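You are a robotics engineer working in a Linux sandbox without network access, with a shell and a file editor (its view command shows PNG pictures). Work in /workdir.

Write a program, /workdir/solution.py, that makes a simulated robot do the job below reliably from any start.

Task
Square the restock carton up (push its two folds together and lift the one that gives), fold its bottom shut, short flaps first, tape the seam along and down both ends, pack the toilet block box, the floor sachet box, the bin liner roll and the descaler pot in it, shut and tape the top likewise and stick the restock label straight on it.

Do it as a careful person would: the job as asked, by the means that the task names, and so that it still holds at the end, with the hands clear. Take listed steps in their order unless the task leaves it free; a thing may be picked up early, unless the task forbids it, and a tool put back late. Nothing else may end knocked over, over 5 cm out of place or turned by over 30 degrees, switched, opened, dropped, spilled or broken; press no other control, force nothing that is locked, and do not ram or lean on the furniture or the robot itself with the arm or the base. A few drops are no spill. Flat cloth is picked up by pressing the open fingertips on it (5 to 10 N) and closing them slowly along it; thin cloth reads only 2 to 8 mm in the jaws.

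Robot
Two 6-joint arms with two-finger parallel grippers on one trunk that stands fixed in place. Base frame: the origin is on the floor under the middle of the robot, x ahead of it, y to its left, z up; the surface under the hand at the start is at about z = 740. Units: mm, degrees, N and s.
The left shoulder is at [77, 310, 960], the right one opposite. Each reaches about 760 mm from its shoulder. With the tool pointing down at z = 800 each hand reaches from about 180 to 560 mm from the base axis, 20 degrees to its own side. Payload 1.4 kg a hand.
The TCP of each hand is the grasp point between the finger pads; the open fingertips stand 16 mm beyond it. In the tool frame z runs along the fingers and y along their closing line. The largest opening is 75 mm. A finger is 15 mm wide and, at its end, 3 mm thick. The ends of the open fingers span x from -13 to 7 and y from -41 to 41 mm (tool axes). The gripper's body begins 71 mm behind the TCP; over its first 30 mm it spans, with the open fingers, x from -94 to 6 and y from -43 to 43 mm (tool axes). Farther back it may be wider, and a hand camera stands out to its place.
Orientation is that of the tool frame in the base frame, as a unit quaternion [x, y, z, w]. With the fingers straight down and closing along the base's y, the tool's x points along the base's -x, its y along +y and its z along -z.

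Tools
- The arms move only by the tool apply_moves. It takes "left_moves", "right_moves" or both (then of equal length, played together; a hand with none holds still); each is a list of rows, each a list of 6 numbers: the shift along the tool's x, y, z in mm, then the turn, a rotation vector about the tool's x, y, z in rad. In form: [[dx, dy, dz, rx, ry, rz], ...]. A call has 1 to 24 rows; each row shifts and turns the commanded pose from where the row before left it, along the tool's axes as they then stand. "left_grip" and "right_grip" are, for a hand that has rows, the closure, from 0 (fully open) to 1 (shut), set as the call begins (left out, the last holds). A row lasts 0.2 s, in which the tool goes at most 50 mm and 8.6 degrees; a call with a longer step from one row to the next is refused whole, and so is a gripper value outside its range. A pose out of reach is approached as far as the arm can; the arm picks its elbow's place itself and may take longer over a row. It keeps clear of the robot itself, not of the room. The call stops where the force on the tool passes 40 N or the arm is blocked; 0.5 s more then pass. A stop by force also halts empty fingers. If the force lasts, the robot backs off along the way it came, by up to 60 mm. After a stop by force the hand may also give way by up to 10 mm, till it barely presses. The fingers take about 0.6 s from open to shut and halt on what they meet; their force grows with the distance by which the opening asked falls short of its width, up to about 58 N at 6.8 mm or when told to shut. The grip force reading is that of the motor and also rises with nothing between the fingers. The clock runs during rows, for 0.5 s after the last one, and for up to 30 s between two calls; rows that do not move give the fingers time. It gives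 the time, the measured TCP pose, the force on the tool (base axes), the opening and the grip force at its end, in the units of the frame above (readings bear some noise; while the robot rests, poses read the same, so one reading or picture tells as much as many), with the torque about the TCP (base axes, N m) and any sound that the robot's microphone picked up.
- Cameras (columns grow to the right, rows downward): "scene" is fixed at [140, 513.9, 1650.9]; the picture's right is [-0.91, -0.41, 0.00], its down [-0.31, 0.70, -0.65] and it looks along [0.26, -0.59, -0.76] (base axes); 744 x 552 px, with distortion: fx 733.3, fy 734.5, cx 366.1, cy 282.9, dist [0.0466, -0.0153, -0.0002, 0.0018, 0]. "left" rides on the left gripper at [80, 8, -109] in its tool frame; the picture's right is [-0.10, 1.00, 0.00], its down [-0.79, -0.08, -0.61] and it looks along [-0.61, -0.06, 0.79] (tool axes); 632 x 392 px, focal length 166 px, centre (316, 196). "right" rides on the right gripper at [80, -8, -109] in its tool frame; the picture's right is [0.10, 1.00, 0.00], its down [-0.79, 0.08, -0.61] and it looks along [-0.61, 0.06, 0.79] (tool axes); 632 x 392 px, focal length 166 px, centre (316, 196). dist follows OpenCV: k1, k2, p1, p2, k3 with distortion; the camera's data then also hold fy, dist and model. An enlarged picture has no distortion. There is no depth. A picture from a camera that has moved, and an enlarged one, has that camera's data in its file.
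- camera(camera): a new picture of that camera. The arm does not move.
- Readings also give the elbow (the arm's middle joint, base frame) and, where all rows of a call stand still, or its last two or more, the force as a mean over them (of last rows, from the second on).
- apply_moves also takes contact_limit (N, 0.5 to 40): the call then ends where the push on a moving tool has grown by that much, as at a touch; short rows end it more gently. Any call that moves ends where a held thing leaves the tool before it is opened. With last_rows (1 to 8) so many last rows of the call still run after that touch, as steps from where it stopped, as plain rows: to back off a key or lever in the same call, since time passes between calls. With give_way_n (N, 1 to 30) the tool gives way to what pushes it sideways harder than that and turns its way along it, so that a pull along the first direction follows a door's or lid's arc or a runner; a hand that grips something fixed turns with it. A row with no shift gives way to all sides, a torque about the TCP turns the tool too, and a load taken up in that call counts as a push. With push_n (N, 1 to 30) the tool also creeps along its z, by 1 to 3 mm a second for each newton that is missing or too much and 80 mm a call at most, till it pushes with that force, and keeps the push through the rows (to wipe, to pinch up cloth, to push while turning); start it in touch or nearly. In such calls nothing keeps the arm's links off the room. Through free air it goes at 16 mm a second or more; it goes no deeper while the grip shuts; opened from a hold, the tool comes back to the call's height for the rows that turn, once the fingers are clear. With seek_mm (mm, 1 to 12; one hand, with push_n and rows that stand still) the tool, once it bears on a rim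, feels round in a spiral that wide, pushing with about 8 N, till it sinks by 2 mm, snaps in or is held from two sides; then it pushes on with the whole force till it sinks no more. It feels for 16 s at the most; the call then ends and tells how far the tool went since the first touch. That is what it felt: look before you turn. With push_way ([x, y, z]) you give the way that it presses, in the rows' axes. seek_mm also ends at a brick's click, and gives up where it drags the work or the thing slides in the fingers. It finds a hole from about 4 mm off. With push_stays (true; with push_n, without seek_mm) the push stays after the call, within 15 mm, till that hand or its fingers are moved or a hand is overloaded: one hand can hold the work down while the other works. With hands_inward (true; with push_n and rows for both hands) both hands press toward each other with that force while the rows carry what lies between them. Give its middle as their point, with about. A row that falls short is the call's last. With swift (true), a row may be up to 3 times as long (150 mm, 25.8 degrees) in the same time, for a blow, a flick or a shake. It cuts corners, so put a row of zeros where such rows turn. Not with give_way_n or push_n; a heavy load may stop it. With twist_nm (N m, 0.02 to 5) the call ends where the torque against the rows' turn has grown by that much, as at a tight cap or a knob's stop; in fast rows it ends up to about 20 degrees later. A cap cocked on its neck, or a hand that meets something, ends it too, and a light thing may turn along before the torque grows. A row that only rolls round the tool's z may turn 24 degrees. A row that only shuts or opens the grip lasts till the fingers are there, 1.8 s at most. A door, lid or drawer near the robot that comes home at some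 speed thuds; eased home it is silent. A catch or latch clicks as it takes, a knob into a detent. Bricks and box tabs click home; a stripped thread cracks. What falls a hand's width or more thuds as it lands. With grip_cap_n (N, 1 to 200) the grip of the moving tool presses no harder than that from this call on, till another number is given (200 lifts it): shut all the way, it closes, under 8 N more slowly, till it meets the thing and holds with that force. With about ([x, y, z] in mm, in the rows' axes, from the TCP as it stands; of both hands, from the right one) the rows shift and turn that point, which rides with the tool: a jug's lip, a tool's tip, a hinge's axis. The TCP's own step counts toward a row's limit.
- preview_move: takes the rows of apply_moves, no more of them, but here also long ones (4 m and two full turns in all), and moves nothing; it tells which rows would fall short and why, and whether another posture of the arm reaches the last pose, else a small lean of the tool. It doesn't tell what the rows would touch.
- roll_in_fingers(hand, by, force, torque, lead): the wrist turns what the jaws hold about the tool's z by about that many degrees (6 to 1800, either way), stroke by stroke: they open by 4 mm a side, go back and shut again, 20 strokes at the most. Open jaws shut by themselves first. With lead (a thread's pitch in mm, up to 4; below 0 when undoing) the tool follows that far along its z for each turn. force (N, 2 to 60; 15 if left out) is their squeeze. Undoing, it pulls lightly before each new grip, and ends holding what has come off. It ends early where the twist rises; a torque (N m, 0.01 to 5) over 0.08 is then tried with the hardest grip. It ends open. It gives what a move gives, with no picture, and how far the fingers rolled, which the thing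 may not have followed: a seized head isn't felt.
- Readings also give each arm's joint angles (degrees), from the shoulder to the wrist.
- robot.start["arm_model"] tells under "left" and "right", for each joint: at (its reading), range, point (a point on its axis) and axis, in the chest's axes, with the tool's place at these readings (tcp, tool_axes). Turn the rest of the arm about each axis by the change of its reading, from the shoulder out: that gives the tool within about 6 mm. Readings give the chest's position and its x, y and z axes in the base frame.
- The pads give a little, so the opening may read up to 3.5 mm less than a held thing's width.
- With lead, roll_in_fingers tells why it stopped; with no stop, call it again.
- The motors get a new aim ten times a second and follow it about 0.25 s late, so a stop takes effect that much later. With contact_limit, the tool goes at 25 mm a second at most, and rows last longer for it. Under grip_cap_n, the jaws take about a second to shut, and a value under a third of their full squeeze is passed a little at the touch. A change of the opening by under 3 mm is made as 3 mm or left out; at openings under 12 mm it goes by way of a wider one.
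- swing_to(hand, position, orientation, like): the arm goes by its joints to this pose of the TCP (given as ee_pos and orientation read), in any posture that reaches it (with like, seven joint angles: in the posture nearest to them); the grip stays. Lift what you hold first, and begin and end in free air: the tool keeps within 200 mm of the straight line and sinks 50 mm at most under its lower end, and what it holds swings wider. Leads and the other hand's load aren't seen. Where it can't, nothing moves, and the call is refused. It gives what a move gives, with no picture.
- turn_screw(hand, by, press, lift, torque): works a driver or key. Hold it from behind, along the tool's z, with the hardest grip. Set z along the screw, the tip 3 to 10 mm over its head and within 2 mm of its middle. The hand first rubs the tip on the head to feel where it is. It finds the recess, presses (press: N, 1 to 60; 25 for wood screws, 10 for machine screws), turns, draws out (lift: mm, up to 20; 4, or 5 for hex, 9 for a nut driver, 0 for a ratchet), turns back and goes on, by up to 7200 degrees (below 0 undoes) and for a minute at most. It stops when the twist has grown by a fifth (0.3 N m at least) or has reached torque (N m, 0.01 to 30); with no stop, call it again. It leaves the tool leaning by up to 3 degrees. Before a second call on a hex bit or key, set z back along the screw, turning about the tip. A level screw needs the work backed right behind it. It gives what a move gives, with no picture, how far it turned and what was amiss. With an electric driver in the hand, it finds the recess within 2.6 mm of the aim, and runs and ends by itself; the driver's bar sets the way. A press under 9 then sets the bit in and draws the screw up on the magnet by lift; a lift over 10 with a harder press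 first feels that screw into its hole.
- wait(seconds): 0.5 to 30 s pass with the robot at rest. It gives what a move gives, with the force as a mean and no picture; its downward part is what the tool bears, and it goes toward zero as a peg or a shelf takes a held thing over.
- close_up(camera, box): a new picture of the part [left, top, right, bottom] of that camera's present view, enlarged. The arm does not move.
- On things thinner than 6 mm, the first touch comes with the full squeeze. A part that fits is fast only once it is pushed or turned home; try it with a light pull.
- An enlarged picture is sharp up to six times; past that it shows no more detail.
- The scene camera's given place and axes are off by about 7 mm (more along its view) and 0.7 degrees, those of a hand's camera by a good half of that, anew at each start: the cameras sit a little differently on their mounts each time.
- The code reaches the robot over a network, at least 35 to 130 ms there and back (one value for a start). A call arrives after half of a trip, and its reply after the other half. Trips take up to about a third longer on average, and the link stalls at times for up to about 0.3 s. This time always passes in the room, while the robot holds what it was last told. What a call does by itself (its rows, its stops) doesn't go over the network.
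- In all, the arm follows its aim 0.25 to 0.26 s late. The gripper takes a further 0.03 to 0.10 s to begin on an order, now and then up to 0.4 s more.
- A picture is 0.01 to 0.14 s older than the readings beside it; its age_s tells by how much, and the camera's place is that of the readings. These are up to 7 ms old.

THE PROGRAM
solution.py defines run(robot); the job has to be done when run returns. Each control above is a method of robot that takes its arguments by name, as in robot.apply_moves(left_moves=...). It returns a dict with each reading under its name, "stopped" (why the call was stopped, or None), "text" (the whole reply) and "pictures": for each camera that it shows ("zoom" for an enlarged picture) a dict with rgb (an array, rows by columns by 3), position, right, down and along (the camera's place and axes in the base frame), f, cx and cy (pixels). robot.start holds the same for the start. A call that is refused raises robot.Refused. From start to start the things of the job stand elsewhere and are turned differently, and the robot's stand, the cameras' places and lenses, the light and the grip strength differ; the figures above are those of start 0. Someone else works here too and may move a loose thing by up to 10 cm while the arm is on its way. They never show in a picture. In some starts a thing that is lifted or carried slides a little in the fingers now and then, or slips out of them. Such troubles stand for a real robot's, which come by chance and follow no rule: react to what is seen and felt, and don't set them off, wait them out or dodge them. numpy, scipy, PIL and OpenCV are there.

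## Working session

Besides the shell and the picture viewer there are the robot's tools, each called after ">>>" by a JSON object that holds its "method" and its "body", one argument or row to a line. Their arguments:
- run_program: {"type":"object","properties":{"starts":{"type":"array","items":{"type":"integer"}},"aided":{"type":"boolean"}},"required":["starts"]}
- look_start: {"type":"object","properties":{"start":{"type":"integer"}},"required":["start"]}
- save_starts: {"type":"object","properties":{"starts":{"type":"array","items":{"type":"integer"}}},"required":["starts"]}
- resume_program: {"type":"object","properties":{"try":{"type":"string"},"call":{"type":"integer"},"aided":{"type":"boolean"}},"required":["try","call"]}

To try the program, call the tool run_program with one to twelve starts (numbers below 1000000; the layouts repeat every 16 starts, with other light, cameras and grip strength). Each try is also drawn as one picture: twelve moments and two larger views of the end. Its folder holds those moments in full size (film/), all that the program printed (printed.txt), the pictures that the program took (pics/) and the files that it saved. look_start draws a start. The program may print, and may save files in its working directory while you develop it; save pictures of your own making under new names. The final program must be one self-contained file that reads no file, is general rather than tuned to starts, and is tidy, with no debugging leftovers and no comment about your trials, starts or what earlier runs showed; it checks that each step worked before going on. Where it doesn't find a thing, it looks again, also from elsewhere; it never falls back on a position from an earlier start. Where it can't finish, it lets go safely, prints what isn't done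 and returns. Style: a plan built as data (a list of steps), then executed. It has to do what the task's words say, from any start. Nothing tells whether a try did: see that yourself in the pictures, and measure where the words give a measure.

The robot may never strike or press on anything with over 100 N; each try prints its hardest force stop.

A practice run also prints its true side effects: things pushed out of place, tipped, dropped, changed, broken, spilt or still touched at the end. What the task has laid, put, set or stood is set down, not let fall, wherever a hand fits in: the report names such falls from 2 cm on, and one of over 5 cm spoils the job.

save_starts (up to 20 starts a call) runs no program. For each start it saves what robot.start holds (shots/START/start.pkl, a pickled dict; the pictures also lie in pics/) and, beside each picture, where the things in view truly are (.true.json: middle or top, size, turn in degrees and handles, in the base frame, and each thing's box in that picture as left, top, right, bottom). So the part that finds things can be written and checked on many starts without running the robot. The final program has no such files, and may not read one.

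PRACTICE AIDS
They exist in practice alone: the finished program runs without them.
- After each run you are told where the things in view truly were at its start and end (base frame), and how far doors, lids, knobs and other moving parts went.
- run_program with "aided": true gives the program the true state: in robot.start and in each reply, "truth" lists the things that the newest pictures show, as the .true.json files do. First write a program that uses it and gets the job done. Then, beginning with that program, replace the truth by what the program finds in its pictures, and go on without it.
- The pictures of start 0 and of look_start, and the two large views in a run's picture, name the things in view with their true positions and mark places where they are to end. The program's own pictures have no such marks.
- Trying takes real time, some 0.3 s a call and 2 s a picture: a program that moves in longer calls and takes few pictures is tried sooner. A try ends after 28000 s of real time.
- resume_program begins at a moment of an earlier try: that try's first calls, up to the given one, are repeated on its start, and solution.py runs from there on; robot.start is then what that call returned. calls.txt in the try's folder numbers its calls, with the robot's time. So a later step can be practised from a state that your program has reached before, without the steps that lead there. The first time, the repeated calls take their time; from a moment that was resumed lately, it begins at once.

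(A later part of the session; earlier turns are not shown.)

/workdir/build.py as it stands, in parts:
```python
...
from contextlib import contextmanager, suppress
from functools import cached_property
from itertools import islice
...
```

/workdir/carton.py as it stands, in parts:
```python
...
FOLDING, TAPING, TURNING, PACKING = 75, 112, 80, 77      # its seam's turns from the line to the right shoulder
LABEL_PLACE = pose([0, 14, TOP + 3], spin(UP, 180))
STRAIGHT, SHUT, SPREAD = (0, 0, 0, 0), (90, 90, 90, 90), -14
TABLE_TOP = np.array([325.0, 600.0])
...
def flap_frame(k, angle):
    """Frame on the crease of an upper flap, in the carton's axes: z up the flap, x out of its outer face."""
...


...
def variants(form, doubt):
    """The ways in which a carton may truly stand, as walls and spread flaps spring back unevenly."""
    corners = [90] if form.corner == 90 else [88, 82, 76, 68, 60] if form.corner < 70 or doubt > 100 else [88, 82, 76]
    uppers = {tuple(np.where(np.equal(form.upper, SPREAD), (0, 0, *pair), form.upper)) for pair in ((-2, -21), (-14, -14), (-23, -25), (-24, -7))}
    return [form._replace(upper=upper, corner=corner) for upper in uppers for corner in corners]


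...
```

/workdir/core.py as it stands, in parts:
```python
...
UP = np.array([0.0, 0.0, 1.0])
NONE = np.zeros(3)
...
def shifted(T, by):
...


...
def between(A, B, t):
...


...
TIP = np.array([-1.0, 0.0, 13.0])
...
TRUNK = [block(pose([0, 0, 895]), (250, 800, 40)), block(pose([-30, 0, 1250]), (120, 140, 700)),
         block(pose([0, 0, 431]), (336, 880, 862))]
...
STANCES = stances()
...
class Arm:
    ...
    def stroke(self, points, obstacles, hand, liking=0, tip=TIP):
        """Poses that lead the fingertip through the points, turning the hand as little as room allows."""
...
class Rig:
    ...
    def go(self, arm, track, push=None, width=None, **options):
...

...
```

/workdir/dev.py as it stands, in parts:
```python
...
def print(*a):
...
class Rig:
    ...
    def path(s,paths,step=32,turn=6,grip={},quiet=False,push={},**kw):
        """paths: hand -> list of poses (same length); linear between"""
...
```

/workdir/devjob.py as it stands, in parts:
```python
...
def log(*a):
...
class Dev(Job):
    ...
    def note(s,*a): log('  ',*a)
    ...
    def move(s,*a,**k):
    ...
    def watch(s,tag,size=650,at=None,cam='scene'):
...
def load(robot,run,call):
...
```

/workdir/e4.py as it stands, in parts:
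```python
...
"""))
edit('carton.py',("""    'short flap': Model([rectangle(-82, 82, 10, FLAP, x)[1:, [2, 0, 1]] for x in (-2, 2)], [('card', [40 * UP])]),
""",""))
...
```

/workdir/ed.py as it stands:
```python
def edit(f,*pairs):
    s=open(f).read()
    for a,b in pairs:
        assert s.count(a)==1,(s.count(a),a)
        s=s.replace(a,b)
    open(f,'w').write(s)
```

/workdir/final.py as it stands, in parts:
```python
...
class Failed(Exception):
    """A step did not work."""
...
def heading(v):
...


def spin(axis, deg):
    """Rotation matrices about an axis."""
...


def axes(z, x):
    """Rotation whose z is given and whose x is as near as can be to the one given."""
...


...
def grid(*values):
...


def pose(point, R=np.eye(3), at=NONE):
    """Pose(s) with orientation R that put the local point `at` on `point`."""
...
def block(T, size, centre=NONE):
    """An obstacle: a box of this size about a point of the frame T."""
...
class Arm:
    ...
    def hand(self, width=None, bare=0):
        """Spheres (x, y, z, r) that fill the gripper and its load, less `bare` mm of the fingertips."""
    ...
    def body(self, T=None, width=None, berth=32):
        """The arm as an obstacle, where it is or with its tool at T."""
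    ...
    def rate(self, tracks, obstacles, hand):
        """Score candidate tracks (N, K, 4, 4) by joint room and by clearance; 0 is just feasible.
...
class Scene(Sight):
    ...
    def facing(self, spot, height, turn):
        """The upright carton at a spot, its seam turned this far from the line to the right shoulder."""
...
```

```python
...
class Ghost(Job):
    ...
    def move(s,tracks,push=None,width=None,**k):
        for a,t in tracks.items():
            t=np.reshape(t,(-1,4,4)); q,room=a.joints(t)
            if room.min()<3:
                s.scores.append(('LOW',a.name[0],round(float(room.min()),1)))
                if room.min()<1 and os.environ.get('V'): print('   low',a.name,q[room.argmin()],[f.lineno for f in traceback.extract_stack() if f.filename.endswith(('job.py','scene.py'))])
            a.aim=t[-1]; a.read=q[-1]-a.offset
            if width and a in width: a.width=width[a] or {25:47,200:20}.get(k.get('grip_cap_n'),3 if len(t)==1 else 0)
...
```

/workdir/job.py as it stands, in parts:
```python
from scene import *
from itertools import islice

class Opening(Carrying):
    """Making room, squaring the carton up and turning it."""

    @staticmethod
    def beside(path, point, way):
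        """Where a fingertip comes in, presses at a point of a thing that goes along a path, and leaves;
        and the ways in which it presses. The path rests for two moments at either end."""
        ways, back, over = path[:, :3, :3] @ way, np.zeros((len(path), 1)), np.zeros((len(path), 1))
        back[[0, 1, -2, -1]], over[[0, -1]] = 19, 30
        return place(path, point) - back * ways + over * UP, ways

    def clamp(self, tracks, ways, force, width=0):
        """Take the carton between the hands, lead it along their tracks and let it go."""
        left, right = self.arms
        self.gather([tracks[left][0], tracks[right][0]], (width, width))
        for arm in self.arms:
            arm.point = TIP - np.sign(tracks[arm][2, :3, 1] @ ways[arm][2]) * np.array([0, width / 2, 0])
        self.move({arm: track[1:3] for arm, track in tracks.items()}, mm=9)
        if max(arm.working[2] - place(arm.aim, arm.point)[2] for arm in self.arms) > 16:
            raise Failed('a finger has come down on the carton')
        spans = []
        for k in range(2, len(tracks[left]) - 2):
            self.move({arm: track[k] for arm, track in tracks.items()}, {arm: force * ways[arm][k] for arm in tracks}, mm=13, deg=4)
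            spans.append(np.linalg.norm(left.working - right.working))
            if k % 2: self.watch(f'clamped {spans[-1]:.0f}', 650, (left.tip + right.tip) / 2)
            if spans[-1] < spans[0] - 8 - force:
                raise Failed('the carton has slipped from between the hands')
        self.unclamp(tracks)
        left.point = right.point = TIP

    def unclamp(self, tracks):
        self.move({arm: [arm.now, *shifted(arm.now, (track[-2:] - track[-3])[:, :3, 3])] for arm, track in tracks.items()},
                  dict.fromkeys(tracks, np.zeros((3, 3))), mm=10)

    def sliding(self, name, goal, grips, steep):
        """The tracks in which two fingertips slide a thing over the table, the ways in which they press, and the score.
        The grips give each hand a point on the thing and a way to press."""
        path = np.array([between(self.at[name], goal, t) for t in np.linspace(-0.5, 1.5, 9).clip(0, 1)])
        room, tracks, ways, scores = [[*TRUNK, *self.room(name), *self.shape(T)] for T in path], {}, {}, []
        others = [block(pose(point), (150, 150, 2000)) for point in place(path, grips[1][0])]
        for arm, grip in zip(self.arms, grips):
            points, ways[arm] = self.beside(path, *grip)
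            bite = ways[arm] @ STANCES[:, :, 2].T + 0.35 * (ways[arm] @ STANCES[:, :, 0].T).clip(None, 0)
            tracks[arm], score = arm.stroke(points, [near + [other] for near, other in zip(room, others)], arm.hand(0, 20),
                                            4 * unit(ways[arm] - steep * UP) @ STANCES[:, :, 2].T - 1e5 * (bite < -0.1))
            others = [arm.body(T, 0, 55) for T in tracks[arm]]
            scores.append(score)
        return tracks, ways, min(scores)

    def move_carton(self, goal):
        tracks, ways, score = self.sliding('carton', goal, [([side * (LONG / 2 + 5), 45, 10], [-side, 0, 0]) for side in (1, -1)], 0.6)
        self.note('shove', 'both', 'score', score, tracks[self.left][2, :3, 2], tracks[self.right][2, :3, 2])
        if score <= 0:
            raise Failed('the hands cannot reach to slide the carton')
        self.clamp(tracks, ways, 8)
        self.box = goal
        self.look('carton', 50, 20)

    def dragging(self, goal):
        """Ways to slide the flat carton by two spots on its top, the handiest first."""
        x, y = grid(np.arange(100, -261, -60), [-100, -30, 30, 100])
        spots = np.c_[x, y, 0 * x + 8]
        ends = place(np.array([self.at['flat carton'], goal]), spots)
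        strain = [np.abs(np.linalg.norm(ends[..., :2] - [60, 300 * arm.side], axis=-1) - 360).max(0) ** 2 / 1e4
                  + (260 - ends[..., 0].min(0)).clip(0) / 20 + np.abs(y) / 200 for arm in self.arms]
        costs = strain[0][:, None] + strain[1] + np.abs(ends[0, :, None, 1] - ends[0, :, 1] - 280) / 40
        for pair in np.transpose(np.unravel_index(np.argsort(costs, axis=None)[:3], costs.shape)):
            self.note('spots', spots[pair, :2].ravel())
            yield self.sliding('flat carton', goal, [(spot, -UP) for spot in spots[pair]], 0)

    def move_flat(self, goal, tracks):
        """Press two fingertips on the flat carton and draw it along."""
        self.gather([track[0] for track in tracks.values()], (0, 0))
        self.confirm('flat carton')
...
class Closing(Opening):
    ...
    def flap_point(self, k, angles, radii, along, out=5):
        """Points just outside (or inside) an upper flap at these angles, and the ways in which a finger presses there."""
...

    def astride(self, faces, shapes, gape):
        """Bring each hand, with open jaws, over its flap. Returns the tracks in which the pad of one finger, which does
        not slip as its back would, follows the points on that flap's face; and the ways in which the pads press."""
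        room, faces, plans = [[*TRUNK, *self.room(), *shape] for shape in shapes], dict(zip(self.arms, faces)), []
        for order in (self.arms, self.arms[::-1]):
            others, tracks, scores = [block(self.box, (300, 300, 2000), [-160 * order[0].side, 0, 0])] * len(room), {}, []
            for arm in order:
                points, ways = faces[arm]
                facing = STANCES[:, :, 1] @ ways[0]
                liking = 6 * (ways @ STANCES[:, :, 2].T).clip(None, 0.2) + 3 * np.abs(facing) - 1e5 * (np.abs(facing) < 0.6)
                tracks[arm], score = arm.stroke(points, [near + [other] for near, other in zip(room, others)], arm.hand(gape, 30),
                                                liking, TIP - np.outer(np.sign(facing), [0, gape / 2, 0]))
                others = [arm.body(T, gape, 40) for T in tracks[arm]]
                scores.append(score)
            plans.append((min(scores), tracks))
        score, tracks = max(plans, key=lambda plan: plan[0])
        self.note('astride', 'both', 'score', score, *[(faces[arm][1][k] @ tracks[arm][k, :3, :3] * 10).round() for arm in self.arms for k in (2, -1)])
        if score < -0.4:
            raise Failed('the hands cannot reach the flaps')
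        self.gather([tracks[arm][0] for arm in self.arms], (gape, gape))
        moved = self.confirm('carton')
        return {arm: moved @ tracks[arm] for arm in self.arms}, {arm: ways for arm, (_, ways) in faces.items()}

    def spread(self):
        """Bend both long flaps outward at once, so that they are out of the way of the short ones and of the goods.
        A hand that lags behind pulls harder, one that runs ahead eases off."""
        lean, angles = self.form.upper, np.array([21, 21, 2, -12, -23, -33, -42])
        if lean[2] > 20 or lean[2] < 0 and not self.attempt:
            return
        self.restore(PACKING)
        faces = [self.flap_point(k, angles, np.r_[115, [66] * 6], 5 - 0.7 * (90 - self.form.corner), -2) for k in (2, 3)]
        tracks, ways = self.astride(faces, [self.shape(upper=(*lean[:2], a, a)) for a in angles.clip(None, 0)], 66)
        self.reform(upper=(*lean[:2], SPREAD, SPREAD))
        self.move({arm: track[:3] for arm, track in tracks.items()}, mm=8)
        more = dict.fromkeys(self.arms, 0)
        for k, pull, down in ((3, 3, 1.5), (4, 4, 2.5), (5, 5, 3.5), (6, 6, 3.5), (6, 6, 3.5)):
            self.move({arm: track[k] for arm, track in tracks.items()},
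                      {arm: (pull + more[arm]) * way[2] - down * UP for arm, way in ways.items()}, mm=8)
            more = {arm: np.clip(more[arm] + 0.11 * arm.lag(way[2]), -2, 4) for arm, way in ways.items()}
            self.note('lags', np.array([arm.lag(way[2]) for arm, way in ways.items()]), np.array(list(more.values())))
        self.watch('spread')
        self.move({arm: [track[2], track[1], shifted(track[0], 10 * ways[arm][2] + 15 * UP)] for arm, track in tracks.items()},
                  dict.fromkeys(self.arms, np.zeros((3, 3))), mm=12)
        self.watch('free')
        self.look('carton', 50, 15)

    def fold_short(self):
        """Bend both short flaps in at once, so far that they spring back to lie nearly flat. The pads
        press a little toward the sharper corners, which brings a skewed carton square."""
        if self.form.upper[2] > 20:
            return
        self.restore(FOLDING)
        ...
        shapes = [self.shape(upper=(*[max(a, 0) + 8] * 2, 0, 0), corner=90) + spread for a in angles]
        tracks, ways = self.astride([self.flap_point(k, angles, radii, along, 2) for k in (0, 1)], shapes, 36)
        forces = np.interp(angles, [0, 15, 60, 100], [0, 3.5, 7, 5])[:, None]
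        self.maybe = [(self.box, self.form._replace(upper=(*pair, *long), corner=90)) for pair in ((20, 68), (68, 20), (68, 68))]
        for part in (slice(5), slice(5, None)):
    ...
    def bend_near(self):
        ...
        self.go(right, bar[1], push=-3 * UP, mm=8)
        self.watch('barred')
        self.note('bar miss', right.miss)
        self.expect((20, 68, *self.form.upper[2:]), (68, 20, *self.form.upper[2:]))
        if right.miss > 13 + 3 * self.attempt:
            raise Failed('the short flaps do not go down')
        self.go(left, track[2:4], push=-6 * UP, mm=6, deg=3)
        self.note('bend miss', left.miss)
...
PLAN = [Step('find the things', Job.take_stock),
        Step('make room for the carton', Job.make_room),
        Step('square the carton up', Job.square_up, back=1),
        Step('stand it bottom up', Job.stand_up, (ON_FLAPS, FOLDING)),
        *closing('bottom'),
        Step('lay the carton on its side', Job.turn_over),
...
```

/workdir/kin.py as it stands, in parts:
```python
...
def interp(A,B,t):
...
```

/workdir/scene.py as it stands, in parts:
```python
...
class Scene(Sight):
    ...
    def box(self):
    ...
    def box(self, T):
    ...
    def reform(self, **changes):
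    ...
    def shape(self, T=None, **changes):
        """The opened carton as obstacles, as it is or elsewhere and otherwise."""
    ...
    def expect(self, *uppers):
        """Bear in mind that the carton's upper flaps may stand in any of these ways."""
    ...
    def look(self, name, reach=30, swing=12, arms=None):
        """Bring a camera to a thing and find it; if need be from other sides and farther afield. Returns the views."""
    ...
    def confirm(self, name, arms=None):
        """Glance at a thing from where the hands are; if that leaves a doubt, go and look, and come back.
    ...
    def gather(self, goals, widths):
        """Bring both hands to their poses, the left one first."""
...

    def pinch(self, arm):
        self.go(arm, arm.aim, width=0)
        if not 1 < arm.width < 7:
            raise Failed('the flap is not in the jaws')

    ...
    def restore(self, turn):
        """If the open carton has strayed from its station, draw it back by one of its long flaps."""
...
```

View /workdir/v/a.png

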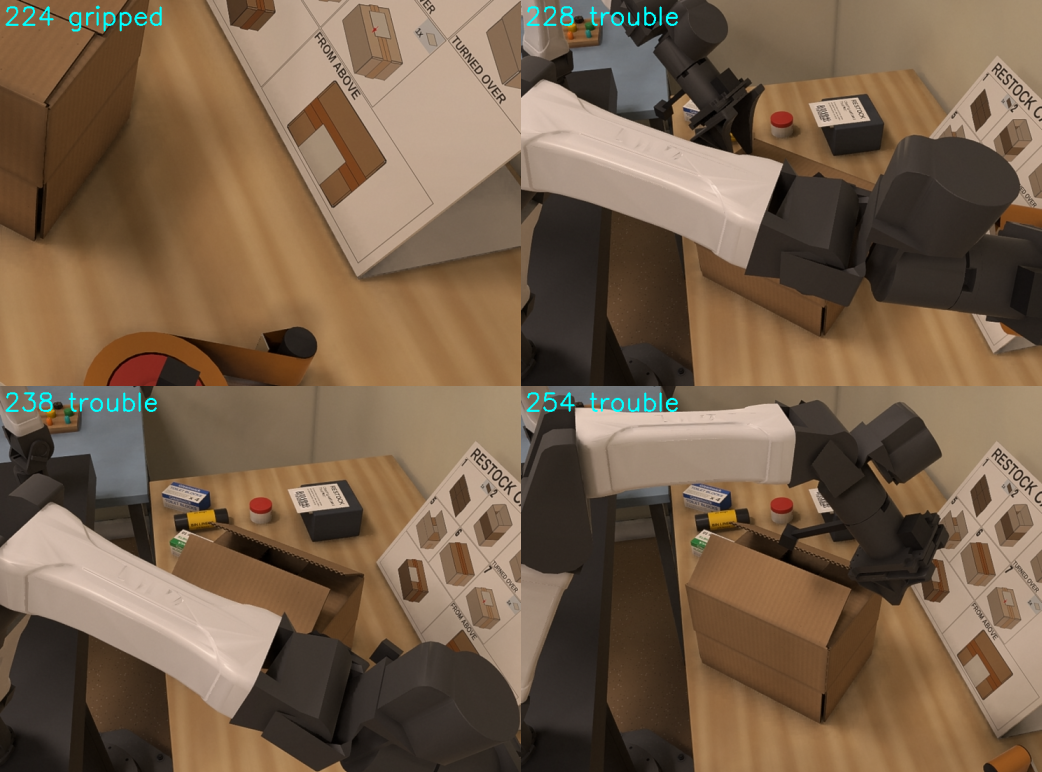

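```bash
cd /workdir && cat > e2.py <<'EOF'
from ed import edit
s=open('job.py').read()
a=s.index('    def spread(self):'); b=s.index('    def fold_short(self):')
new='''    def spreading(self, angles):
        """For each hand, the poses in which it holds a long flap by its edge at these angles; first and last stand back."""
        along, skew, flip = grid([-45, -22, 0, 22, 45], np.arange(-60, 61, 10), [1, -1])
        jaws = pose(np.c_[0 * along, along, 0 * along + 63], spin([1, 0, 0], skew) @ axes(-UP, np.outer(flip, [0, 1, 0])))
        shapes, plans = [self.shape(upper=(*self.form.upper[:2], a, a)) for a in angles], []
        for order in (self.arms, self.arms[::-1]):
            others, tracks, scores = [block(self.box, (600, 300, 2000), [0, -190 * order[0].side, 0])] * len(angles), {}, []
            for arm in order:
                k = 2 + (arm is self.right)
                options = self.box @ flap_frame(k, angles) @ jaws[:, None]
                options[:, [0, -1]] = options[:, [0, -1]] @ pose(-58 * UP)
                room = [[*TRUNK, *self.room(), *shape[:3 * k + 1], *shape[3 * k + 2:], other] for shape, other in zip(shapes, others)]
                rates = arm.rate(options, room, arm.hand(50))
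                best = np.argmax(np.where(rates > 0, rates.clip(None, 1) - np.abs(along) / 120 - np.abs(skew) / 300, rates - 9))
                tracks[arm], others = options[best], [arm.body(T, 50, 45) for T in options[best]]
                scores.append(rates[best])
                self.note(arm.name, along[best], skew[best], flip[best], rates[best])
            plans.append((min(scores), tracks))
        score, tracks = max(plans, key=lambda plan: plan[0])
        self.note('spread', 'both', 'score', score)
        if score <= 0:
            raise Failed('the hands cannot reach the long flaps')
        return tracks

    def spread(self):
        """Pinch both long flaps and bend them outward at once, so that they are out of the way of the short ones and of the goods."""
        lean = self.form.upper
        if lean[2] > 20 or lean[2] < 0 and not self.attempt:
            return
        self.restore(PACKING)
        start = max(min(lean[2:]), SPREAD)
        tracks = self.spreading(np.array([start, start, -28, -44, SPREAD, SPREAD]))
        self.gather([tracks[arm][0] for arm in self.arms], (62, 62))
        moved = self.confirm('carton')
        tracks = {arm: moved @ track for arm, track in tracks.items()}
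        self.move({arm: track[1] for arm, track in tracks.items()}, mm=11)
        self.pinch(*self.arms)
        self.watch('pinched')
        self.reform(upper=(*lean[:2], SPREAD, SPREAD))
        self.move({arm: track[2:4] for arm, track in tracks.items()},
                  {arm: [3 * arm.side * self.box[:3, 1] - 2.5 * UP] * 2 for arm in self.arms}, mm=7, deg=3.5)
        self.watch('spread')
        self.move({arm: track[4] for arm, track in tracks.items()}, dict.fromkeys(self.arms, NONE), mm=9, deg=4.5)
        self.move({arm: arm.aim for arm in self.arms}, width=dict.fromkeys(self.arms, 40))
        self.move({arm: track[5] for arm, track in tracks.items()}, mm=14)
        self.watch('free')

'''
open('job.py','w').write(s[:a]+new+s[b:])
edit('job.py',
('''        self.watch('barred')
        self.note('bar miss', right.miss)
        self.expect((20, 68, *self.form.upper[2:]), (68, 20, *self.form.upper[2:]))
        if right.miss > 13 + 3 * self.attempt:
            raise Failed('the short flaps do not go down')
''','''        self.watch('barred')
        self.note('bar miss', right.miss)
        self.expect((20, 68, *self.form.upper[2:]), (68, 20, *self.form.upper[2:]))
        if right.miss > 34:
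            raise Failed('the short flaps do not go down')
'''))
edit('scene.py',
('''    def pinch(self, arm):
        self.go(arm, arm.aim, width=0)
        if not 1 < arm.width < 7:
''','''    def pinch(self, *arms):
        self.move({arm: arm.aim for arm in arms}, width=dict.fromkeys(arms, 0))
        if not all(1 < arm.width < 7 for arm in arms):
'''))
edit('carton.py',('(90, 90, 90, 90), -14','(90, 90, 90, 90), -17'),
('((-2, -21), (-14, -14), (-23, -25), (-24, -7))','((-7, -21), (-17, -17), (-24, -24), (-22, -8))'))
EOF
python3 e2.py && cat > t1.py <<'EOF'
from devjob import *
import glob
import devjob
for run,k in (('076_start87',5),('076_start89',5),('076_start80',5),('076_start85',5),('076_start94',5),('076_start82',14),('076_start91',14),('076_start90',14),('076_start89',14)):
    n=int(next(l for l in open(f'runs/{run}/log.txt') if l.startswith(f'##### {k} ')).split('call')[1].split()[0])
    j=pickle.load(open(f'runs/{run}/st/{n}.pkl','rb'))
    out=[]; j.note=lambda *a: out.append(' '.join(str(round(float(v),2)) if not isinstance(v,str) else v for v in a))
    t=time.time()
    try: j.spreading(np.array([0,0,-28,-44,-17,-17]))
    except Failed as e: out.append(str(e))
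    print(run,k,n,j.box[:3,3].round(),round(heading(j.box[:3,0])),j.form.corner,' | '.join(out),round(time.time()-t,1))
EOF
python3 t1.py; sed -n 1,60p ghost.py | cut -c1-200
```

```text
076_start87 5 132 [ 438. -131.  876.] 100 82 left -22.0 40.0 -1.0 1.61 | right 45.0 60.0 -1.0 -2.41 | right 45.0 60.0 -1.0 -2.41 | left -22.0 60.0 -1.0 1.15 | spread both score -2.41 | the hands cannot reach the long flaps 0.0
076_start89 5 151 [ 472. -132.  876.] 100 82 left -22.0 40.0 -1.0 1.61 | right 45.0 40.0 -1.0 -2.77 | right 45.0 40.0 -1.0 -2.77 | left -45.0 0.0 -1.0 -1.0 | spread both score -2.77 | the hands cannot reach the long flaps 0.0
076_start80 5 137 [ 437. -129.  876.] 99 82 left -22.0 40.0 -1.0 1.61 | right 45.0 50.0 -1.0 -2.76 | right 45.0 50.0 -1.0 -2.76 | left -45.0 50.0 -1.0 0.27 | spread both score -2.76 | the hands cannot reach the long flaps 0.0
076_start85 5 198 [ 441. -134.  876.] 100 82 left -22.0 40.0 -1.0 1.61 | right 45.0 50.0 -1.0 -2.45 | right 45.0 50.0 -1.0 -2.45 | left -45.0 60.0 -1.0 1.31 | spread both score -2.45 | the hands cannot reach the long flaps 0.0
076_start94 5 193 [ 435. -115.  876.] 100 88 left -22.0 40.0 -1.0 2.08 | right 45.0 60.0 -1.0 -2.27 | right 45.0 60.0 -1.0 -2.27 | left -22.0 60.0 -1.0 1.69 | spread both score -2.27 | the hands cannot reach the long flaps 0.0
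076_start82 14 385 [ 397. -142.  793.] 110 90 left 0.0 30.0 -1.0 1.79 | right 45.0 20.0 -1.0 -2.27 | right 45.0 20.0 -1.0 -2.27 | left -45.0 -10.0 -1.0 -1.0 | spread both score -2.27 | the hands cannot reach the long flaps 0.0
076_start91 14 420 [ 467. -132.  793.] 101 90 left 0.0 30.0 -1.0 0.96 | right 45.0 50.0 -1.0 -2.03 | right 45.0 50.0 -1.0 -2.03 | left -45.0 60.0 -1.0 1.07 | spread both score -2.03 | the hands cannot reach the long flaps 0.0
076_start90 14 435 [ 414. -147.  793.] 103 90 left 0.0 30.0 -1.0 1.65 | right 45.0 40.0 -1.0 -2.09 | right 45.0 40.0 -1.0 -2.09 | left -45.0 60.0 -1.0 0.87 | spread both score -2.09 | the hands cannot reach the long flaps 0.0
076_start89 14 360 [ 448. -126.  793.] 99 90 left 0.0 30.0 -1.0 1.74 | right 45.0 60.0 -1.0 -2.26 | right 45.0 60.0 -1.0 -2.26 | left -22.0 60.0 -1.0 1.29 | spread both score -2.26 | the hands cannot reach the long flaps 0.0
"""kinematic ghost of the Job, for planning studies"""
import os,traceback,sys,numpy as np,builtins,pickle
sys.path.insert(0,'/workdir')
from job import *
np.set_printoptions(precision=1,suppress=True,linewidth=200)
class Ghost(Job):
    def __init__(s,L=None):
        s.take=lambda r:r; s.rest=lambda a:None
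        Job.__init__(s,type('R',(),{'start':{}})); del s.rest
        s.scores=[]; s.heard='snap rip'; s.loud=False
        for a in s.arms:
            a.read=a.joints(pose([300,400*a.side,1000],leaning(0,15,0)))[0]; a.width=40; s.rest(a)
            a.eye=pose([80,8*a.side,-109],axes([-.605,-.06*a.side,.794],[-.098*a.side,.995,0])); a.focal=166
        if L is not None: s.at=pickle.load(open('/workdir/sv/at.pkl','rb'))[L]
    def note(s,*a):
        keys=[x if isinstance(x,str) else None for x in a]
        if 'score' in keys: s.scores.append((a[0],a[1][0],round(float(a[keys.index('score')+1]),2)))
        if s.loud: print('  ',*a)
    def watch(s,*a,**k): pass
    roller=sighted=watch
    def glance(s,*a,**k): return [0]
    def shows(s,v,p,c): return 0 if c=='white' else 1
    def settle(s,*a): pass
    realign=settle
    def locate(s,*a,**k): return True
    n=0
    def gun_seat(s):
        s.n+=1; return np.array([0,0,float(os.environ.get('PIV',0))*(s.n%5!=1)])
    def move(s,tracks,push=None,width=None,**k):
        for a,t in tracks.items():
            t=np.reshape(t,(-1,4,4)); q,room=a.joints(t)
            if room.min()<3:
                s.scores.append(('LOW',a.name[0],round(float(room.min()),1)))
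                if room.min()<1 and os.environ.get('V'): print('   low',a.name,q[room.argmin()],[f.lineno for f in traceback.extract_stack() if f.filename.endswith(('job.py','scene.py'))])
            a.aim=t[-1]; a.read=q[-1]-a.offset
            if width and a in width: a.width=width[a] or {25:47,200:20}.get(k.get('grip_cap_n'),3 if len(t)==1 else 0)
Model.agreement=lambda s,p,*a: np.ones((2,len(p)))
Model.fit=lambda s,v,T,*a: (T,np.ones(2),2)
import scene as _sc
```

```bash
cd /workdir && cat > t2.py <<'EOF'
from devjob import *
for run,n in (('076_start87',132),('076_start89',151),('076_start91',420),('076_start82',385)):
  j=pickle.load(open(f'runs/{run}/st/{n}.pkl','rb'))
  print(run,j.box[:3,3].round())
  for turn in (60,75,90,112):
    box=j.facing(j.station,j.box[2,3],turn); o=[]
    angles=np.array([0,0,-28,-44,-17,-17])
    along, skew, flip = grid([-100,-75,-50,-25,0,25,50,75,100], np.arange(-100, 101, 10), [1, -1])
    jaws = pose(np.c_[0 * along, along, 0 * along + 63], spin([1, 0, 0], skew) @ axes(-UP, np.outer(flip, [0, 1, 0])))
    for arm in j.arms:
      for k in (2,3):
        op=box@flap_frame(k,angles)@jaws[:,None]; op[:,[0,-1]]=op[:,[0,-1]]@pose(-58*UP)
        sh=[j.shape(box,upper=(0,0,a,a)) for a in angles]
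        r=arm.rate(op,[[*TRUNK,*j.room(),*s[:3*k+1],*s[3*k+2:]] for s in sh],arm.hand(50))
        b=np.argmax(r.clip(None,1)-np.abs(along)/300)
        o.append(f'{arm.name[0]}{k}: {r[b]:.2f} al{along[b]} sk{skew[b]} f{flip[b]} (max {r.max():.2f})')
    print('  ',turn,' | '.join(o))
EOF
python3 t2.py
```

```text
076_start87 [ 438. -131.  876.]
   60 l2: 1.62 al-25 sk40 f-1 (max 2.08) | l3: -0.54 al100 sk-90 f1 (max -0.54) | r2: 1.23 al0 sk-50 f1 (max 1.72) | r3: -1.00 al0 sk80 f1 (max -0.84)
   75 l2: 1.83 al-25 sk40 f-1 (max 2.08) | l3: -0.59 al0 sk-80 f1 (max -0.52) | r2: 1.09 al-75 sk-40 f-1 (max 1.09) | r3: -1.33 al100 sk80 f-1 (max -1.33)
   90 l2: 1.83 al-25 sk40 f-1 (max 2.08) | l3: 1.05 al0 sk-70 f1 (max 1.05) | r2: 0.25 al-100 sk-40 f-1 (max 0.25) | r3: -2.72 al0 sk0 f-1 (max -2.58)
   112 l2: 1.03 al-25 sk50 f-1 (max 1.74) | l3: 1.05 al0 sk-70 f1 (max 2.08) | r2: 1.18 al50 sk40 f-1 (max 1.40) | r3: -1.00 al-75 sk-90 f1 (max -1.00)
076_start89 [ 472. -132.  876.]
   60 l2: 1.05 al-25 sk40 f-1 (max 2.08) | l3: -1.00 al0 sk-100 f1 (max -1.00) | r2: 1.13 al0 sk-60 f1 (max 1.38) | r3: -1.00 al25 sk80 f-1 (max -1.00)
   75 l2: 1.81 al-25 sk40 f-1 (max 2.08) | l3: -0.83 al0 sk-90 f1 (max -0.52) | r2: 0.86 al-100 sk-50 f1 (max 0.86) | r3: -1.59 al100 sk80 f1 (max -1.59)
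   90 l2: 1.76 al-25 sk40 f-1 (max 2.08) | l3: 0.52 al0 sk-70 f1 (max 0.52) | r2: -1.00 al0 sk-10 f1 (max -1.00) | r3: -2.96 al0 sk0 f1 (max -2.81)
   112 l2: 1.30 al-25 sk50 f-1 (max 1.99) | l3: 1.05 al0 sk-70 f1 (max 2.03) | r2: 1.06 al75 sk40 f-1 (max 1.22) | r3: -1.00 al-50 sk-90 f1 (max -1.00)
076_start91 [ 467. -132.  793.]
   60 l2: 1.37 al-25 sk30 f-1 (max 2.08) | l3: -1.00 al0 sk-100 f1 (max -1.00) | r2: 1.30 al0 sk-30 f1 (max 1.93) | r3: -1.00 al0 sk70 f1 (max -1.00)
   75 l2: 1.00 al0 sk30 f-1 (max 2.08) | l3: -0.60 al75 sk-80 f1 (max -0.60) | r2: 1.15 al0 sk-20 f1 (max 1.45) | r3: -1.00 al100 sk80 f1 (max -1.00)
   90 l2: 1.47 al-25 sk30 f-1 (max 2.08) | l3: 0.50 al25 sk-70 f1 (max 0.50) | r2: 0.95 al0 sk0 f1 (max 1.20) | r3: -2.26 al0 sk0 f1 (max -2.13)
   112 l2: 2.08 al-25 sk50 f-1 (max 2.08) | l3: 1.83 al25 sk-60 f1 (max 2.08) | r2: 1.20 al0 sk10 f-1 (max 1.79) | r3: -1.00 al-50 sk-80 f1 (max -1.00)
076_start82 [ 397. -142.  793.]
   60 l2: 2.03 al0 sk30 f-1 (max 2.08) | l3: -0.83 al25 sk-90 f1 (max -0.67) | r2: 1.40 al0 sk-20 f1 (max 1.89) | r3: -1.00 al0 sk80 f-1 (max -0.90)
   75 l2: 1.99 al0 sk30 f-1 (max 2.08) | l3: 0.50 al25 sk-70 f1 (max 0.50) | r2: 1.06 al0 sk-10 f1 (max 1.39) | r3: -1.00 al100 sk80 f1 (max -1.00)
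   90 l2: 1.48 al0 sk30 f-1 (max 2.08) | l3: 1.83 al25 sk-60 f1 (max 1.83) | r2: 0.98 al0 sk10 f1 (max 1.16) | r3: -2.34 al0 sk0 f-1 (max -2.21)
   112 l2: 1.90 al-25 sk50 f-1 (max 1.90) | l3: 1.03 al0 sk-40 f1 (max 2.08) | r2: 1.27 al0 sk10 f-1 (max 1.48) | r3: -1.00 al-50 sk-80 f-1 (max -1.00)
```

```bash
cd /workdir && cat > e3.py <<'EOF'
from ed import edit
s=open('job.py').read()
a=s.index('    def astride(self, faces'); b=s.index('    def fold_short(self):')
new='''    @staticmethod
    def astride(arm, points, ways, gape, room):
        """The track in which a hand comes with open jaws over a flap, and the pad of one finger, which does not
        slip as its back would, follows the points on the flap's face; and its score."""
        facing = STANCES[:, :, 1] @ ways[0]
        liking = 6 * (ways @ STANCES[:, :, 2].T).clip(None, 0.2) + 3 * np.abs(facing) - 1e5 * (np.abs(facing) < 0.6)
        return arm.stroke(points, room, arm.hand(gape, 30), liking, TIP - np.outer(np.sign(facing), [0, gape / 2, 0]))

    def by_edge(self, angles, room):
        """The track in which the left hand holds the near flap by its edge at these angles, standing back at first; and its score."""
        along, skew, flip = grid([-45, -22, 0, 22], np.arange(-20, 61, 10), [1, -1])
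        jaws = pose(np.c_[0 * along, along, 0 * along + 63], spin([1, 0, 0], skew) @ axes(-UP, np.outer(flip, [0, 1, 0])))
        tracks = self.box @ flap_frame(2, angles) @ jaws[:, None]
        tracks[:, 0] = tracks[:, 0] @ pose(-58 * UP)
        scores = self.left.rate(tracks, room, self.left.hand(50))
        k = np.argmax(np.where(scores > 0, scores.clip(None, 1.2) - np.abs(along) / 120 - np.abs(skew) / 300, scores - 9))
        return tracks[k], scores[k]

    def at_flaps(self, planners, shapes, gape):
        """Plan the tracks of both hands clear of each other, given a planner for each, and bring the hands to where they begin."""
        plans = []
        for order in (self.arms, self.arms[::-1]):
            others, tracks, scores = [block(self.box, (300, 300, 2000), [-160 * order[0].side, 0, 0])] * len(shapes[order[0]]), {}, []
            for arm in order:
                tracks[arm], score = planners[arm]([[*TRUNK, *self.room(), *shape, other] for shape, other in zip(shapes[arm], others)])
                others = [arm.body(T, gape, 40) for T in tracks[arm]]
                scores.append(score)
            plans.append((min(scores), tracks))
        score, tracks = max(plans, key=lambda plan: plan[0])
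        self.note('astride', 'both', 'score', score, *[tracks[arm][-1, :3, 2] for arm in self.arms])
        if score < -0.4:
            raise Failed('the hands cannot reach the flaps')
        self.gather([tracks[arm][0] for arm in self.arms], (gape, gape))
        moved = self.confirm('carton')
        return {arm: moved @ tracks[arm] for arm in self.arms}

    def spread(self):
        """Bend both long flaps outward at once, so that they are out of the way of the short ones and of the goods.
        The left hand pinches the near one, which also holds the carton; the right one pushes the far one."""
        left, right = self.arms
        lean, angles = self.form.upper, np.array([21, 21, 2, -12, -23, -34, -45])
        if lean[2] > 20 or lean[2] < 0 and not self.attempt:
            return
        self.restore(PACKING)
        near = angles.clip(-43, max(lean[2], SPREAD))
        points, ways = self.flap_point(3, angles, np.r_[115, [67] * 6], 5 - 0.7 * (90 - self.form.corner), -2)
        shapes = [self.shape(upper=(*lean[:2], a, b)) for a, b in zip(near, angles.clip(None, 0))]
        tracks = self.at_flaps({left: partial(self.by_edge, near), right: partial(self.astride, right, points, ways, 66)},
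                               {left: [shape[:7] + shape[8:] for shape in shapes], right: shapes}, 66)
        forces = ways[2:] * np.interp(-angles[2:], [0, 15], [0, 6 + min(self.attempt, 2) / 2])[:, None]
        self.move({arm: track[1] for arm, track in tracks.items()}, mm=10)
        self.pinch(left)
        self.watch('pinched')
        self.reform(upper=(*lean[:2], SPREAD, SPREAD))
        self.move({arm: track[2:] for arm, track in tracks.items()}, {left: forces * [-1, -1, 1], right: forces}, mm=7, deg=3.5)
        self.watch('spread')
        self.move({left: between(*tracks[left][3:5], 0.5), right: tracks[right][2]}, dict.fromkeys(self.arms, NONE), mm=9, deg=4.5)
        self.go(left, left.aim, width=44)
        self.move({left: left.aim @ pose(np.outer([-30, -62], UP)), right: [tracks[right][1], shifted(tracks[right][0], 10 * ways[2] + 15 * UP)]}, mm=12)
        self.watch('free')
        self.look('carton', 40, 15)

'''
open('job.py','w').write(s[:a]+new+s[b:])
edit('job.py',
('from itertools import islice','from functools import partial\nfrom itertools import islice'),
('''        tracks, ways = self.astride([self.flap_point(k, angles, radii, along, 2) for k in (0, 1)], shapes, 36)
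''','''        faces = {arm: self.flap_point(k, angles, radii, along, 2) for k, arm in enumerate(self.arms)}
        tracks = self.at_flaps({arm: partial(self.astride, arm, *face, 36) for arm, face in faces.items()}, dict.fromkeys(self.arms, shapes), 36)
        ways = {arm: face[1] for arm, face in faces.items()}
'''))
edit('scene.py',
('''    def pinch(self, *arms):
        self.move({arm: arm.aim for arm in arms}, width=dict.fromkeys(arms, 0))
        if not all(1 < arm.width < 7 for arm in arms):
''','''    def pinch(self, arm):
        self.go(arm, arm.aim, width=0)
        if not 1 < arm.width < 7:
'''))
edit('core.py',)
edit('build.py',('import cached_property','import cached_property, partial'))
EOF
python3 e3.py && cat > t1.py <<'EOF'
from devjob import *
class Stop(Exception): pass
for run,k in (('076_start87',5),('076_start89',5),('076_start80',5),('076_start85',5),('076_start94',5),('076_start82',14),('076_start91',14),('076_start90',14),('076_start89',14),('076_start94',14)):
    n=int(next(l for l in open(f'runs/{run}/log.txt') if l.startswith(f'##### {k} ')).split('call')[1].split()[0])
    j=pickle.load(open(f'runs/{run}/st/{n}.pkl','rb'))
    out=[]; j.note=lambda *a: out.append(' '.join(str(np.round(v,2)) if not isinstance(v,str) else v for v in a))
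    def g(*a): raise Stop
    j.gather=g; j.restore=lambda t:None
    t=time.time()
    try: j.spread()
    except Failed as e: out.append(str(e))
    except Stop: pass
    print(run,k,n,j.box[:3,3].round(),round(heading(j.box[:3,0])),j.form.corner,' | '.join(out),round(time.time()-t,1))
EOF
python3 t1.py; cat > sol_res.py <<'EOF'
import os,sys; sys.path.insert(0,'/workdir')
from devjob import *
import glob
cv2.setNumThreads(1)
RUN,CALL,K0,K1=eval(open('/workdir/res.txt').read())[int(os.getcwd().split('start')[-1].split('_')[0])]
@guard
def run(robot):
    j=load(robot,RUN,CALL); j.attempt=0
    for k in range(K0,K1+1):
        j.begin(k,PLAN[k].what); PLAN[k].action(j,*PLAN[k].args)
EOF
echo "{87:('076_start87',132,5,7),80:('076_start80',137,5,7),94:('076_start94',193,5,7),91:('076_start91',420,14,14)}" > res.txt; cp sol_res.py solution.py
```

```text
076_start87 5 132 [ 438. -131.  876.] 100 82 astride both score 0.84 [ 0.5 -0.8 -0.4] [ 0.2  0.9 -0.3] 0.7
076_start89 5 151 [ 472. -132.  876.] 100 82 astride both score 0.86 [ 0.5 -0.8 -0.4] [ 0.2  0.9 -0.3] 0.6
076_start80 5 137 [ 437. -129.  876.] 99 82 astride both score 0.85 [ 0.5 -0.8 -0.4] [ 0.3  0.8 -0.5] 0.7
076_start85 5 198 [ 441. -134.  876.] 100 82 astride both score 0.83 [ 0.5 -0.8 -0.4] [ 0.2  0.9 -0.3] 0.7
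076_start94 5 193 [ 435. -115.  876.] 100 88 astride both score 0.9 [ 0.5 -0.8 -0.4] [ 0.2  0.9 -0.3] 0.7
076_start82 14 385 [ 397. -142.  793.] 110 90 astride both score 1.18 [ 0.6 -0.7 -0.4] [ 0.2  0.3 -0.9] 0.8
076_start91 14 420 [ 467. -132.  793.] 101 90 astride both score 0.91 [ 0.5 -0.8 -0.4] [ 0.2  0.9 -0.3] 0.7
076_start90 14 435 [ 414. -147.  793.] 103 90 astride both score 1.2 [ 0.5 -0.8 -0.4] [ 0.4  0.2 -0.9] 0.8
076_start89 14 360 [ 448. -126.  793.] 99 90 astride both score 1.02 [ 0.5 -0.8 -0.4] [ 0.3  0.8 -0.5] 0.7
076_start94 14 482 [ 435. -135.  793.] 103 90 astride both score 1.32 [ 0.5 -0.8 -0.4] [ 0.4  0.2 -0.9] 0.7
```

```bash
cd /workdir && cat sol_res.py && cat res.txt && grep -n "def spread" -A 75 job.py
```

```text
import os,sys; sys.path.insert(0,'/workdir')
from devjob import *
import glob
cv2.setNumThreads(1)
RUN,CALL,K0,K1=eval(open('/workdir/res.txt').read())[int(os.getcwd().split('start')[-1].split('_')[0])]
@guard
def run(robot):
    j=load(robot,RUN,CALL); j.attempt=0
    for k in range(K0,K1+1):
        j.begin(k,PLAN[k].what); PLAN[k].action(j,*PLAN[k].args)
{87:('076_start87',132,5,7),80:('076_start80',137,5,7),94:('076_start94',193,5,7),91:('076_start91',420,14,14)}
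406:    def spread(self):
407-        """Bend both long flaps outward at once, so that they are out of the way of the short ones and of the goods.
408-        The left hand pinches the near one, which also holds the carton; the right one pushes the far one."""
409-        left, right = self.arms
410-        lean, angles = self.form.upper, np.array([21, 21, 2, -12, -23, -34, -45])
411-        if lean[2] > 20 or lean[2] < 0 and not self.attempt:
412-            return
413-        self.restore(PACKING)
414-        near = angles.clip(-43, max(lean[2], SPREAD))
415-        points, ways = self.flap_point(3, angles, np.r_[115, [67] * 6], 5 - 0.7 * (90 - self.form.corner), -2)
416-        shapes = [self.shape(upper=(*lean[:2], a, b)) for a, b in zip(near, angles.clip(None, 0))]
417-        tracks = self.at_flaps({left: partial(self.by_edge, near), right: partial(self.astride, right, points, ways, 66)},
418-                               {left: [shape[:7] + shape[8:] for shape in shapes], right: shapes}, 66)
419-        forces = ways[2:] * np.interp(-angles[2:], [0, 15], [0, 6 + min(self.attempt, 2) / 2])[:, None]
420-        self.move({arm: track[1] for arm, track in tracks.items()}, mm=10)
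421-        self.pinch(left)
422-        self.watch('pinched')
423-        self.reform(upper=(*lean[:2], SPREAD, SPREAD))
424-        self.move({arm: track[2:] for arm, track in tracks.items()}, {left: forces * [-1, -1, 1], right: forces}, mm=7, deg=3.5)
425-        self.watch('spread')
426-        self.move({left: between(*tracks[left][3:5], 0.5), right: tracks[right][2]}, dict.fromkeys(self.arms, NONE), mm=9, deg=4.5)
427-        self.go(left, left.aim, width=44)
428-        self.move({left: left.aim @ pose(np.outer([-30, -62], UP)), right: [tracks[right][1], shifted(tracks[right][0], 10 * ways[2] + 15 * UP)]}, mm=12)
429-        self.watch('free')
430-        self.look('carton', 40, 15)
431-
432-    def fold_short(self):
433-        """Bend both short flaps in at once, so far that they spring back to lie nearly flat. The pads
434-        press a little toward the sharper corners, which brings a skewed carton square."""
435-        if self.form.upper[2] > 20:
436-            return
437-        self.restore(FOLDING)
438-        angles, long = np.r_[-8, -8, np.linspace(0, 120, 10)], self.form.upper[2:]
439-        radii, along = np.r_[115, np.interp(angles[1:], [45, 120], [68, 60])], np.interp(self.form.corner, [60, 85, 90], [24, 10, 0])
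440-        spread = [flap for lean in (-12, -24) for flap in self.shape(upper=(0, 0, lean, lean), corner=90)[7::3]]
441-        shapes = [self.shape(upper=(*[max(a, 0) + 8] * 2, 0, 0), corner=90) + spread for a in angles]
442-        faces = {arm: self.flap_point(k, angles, radii, along, 2) for k, arm in enumerate(self.arms)}
443-        tracks = self.at_flaps({arm: partial(self.astride, arm, *face, 36) for arm, face in faces.items()}, dict.fromkeys(self.arms, shapes), 36)
444-        ways = {arm: face[1] for arm, face in faces.items()}
445-        forces = np.interp(angles, [0, 15, 60, 100], [0, 3.5, 7, 5])[:, None]
446-        self.maybe = [(self.box, self.form._replace(upper=(*pair, *long), corner=90)) for pair in ((20, 68), (68, 20), (68, 68))]
447-        for part in (slice(5), slice(5, None)):
448-            self.move({arm: track[part] for arm, track in tracks.items()}, {arm: (way * forces)[part] for arm, way in ways.items()}, mm=8)
449-            self.watch('short in')
450-            lags = [arm.lag(way[part][-1]) for arm, way in ways.items()]
451-            self.note('lag', np.array(lags))
452-            if max(lags) > 40 or sum(lags) > (60 if part.start else 24):
453-                raise Failed('a short flap is caught')
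454-            if sum(lags) < -15 and not part.start and not self.attempt:
455-                raise Failed('a finger has missed its short flap')
456-        self.form, self.maybe = self.maybe[-1][1], []
457-        self.move({arm: shifted(arm.aim, 75 * UP + 10 * arm.side * self.box[:3, 0]) for arm in self.arms}, dict.fromkeys(self.arms, NONE), mm=15)
458-        self.watch('free')
459-        before = self.box
460-        self.look('carton')
461-        if abs(step(before, self.box)[0]) > 32:
462-            self.expect((0, 68, *long), (68, 0, *long))
463-            raise Failed('a short flap has pushed the carton away')
464-
465-    def bend_near(self):
466-        """Hold both short flaps down with the right hand while the left bends the near flap over them
467-        and draws the carton round by it."""
468-        left, right = self.arms
469-        if self.form.upper[2] > 20:
470-            return
471-        self.restore(FOLDING)
472-        goal, box = self.taping_pose(), self.box
473-        head, lean = np.arange(-20, 21, 5), self.form.upper[2]
474-        bar = pose(place(box, [56, -15, RIM[0] + 2]), leaning(heading(box[:3, 0]) + head, 39, 180), TIP)
475-        bar = self.best(right, shifted(bar[:, None], np.outer([50, 0], UP)), [self.shape(upper=(115, 115, 0, -60))] * 2,
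476-                        right.hand(0, 20), 'hold the short flaps', -np.abs(head) / 20)
477-        boxes = np.array([box] * 6 + [between(box, goal, 0.5)] + [goal] * 3)
478-        track = self.pinch_track(2, [lean, lean, 20, 38, 66, 38, 38, 38, 57, 57], [[right.body(bar[1], 0)]] * 4 + [[]] * 6, boxes)
479-        self.gather([track[0], bar[0]], (50, 0))
480-        self.go(left, track[1], mm=15)
481-        self.pinch(left)
```

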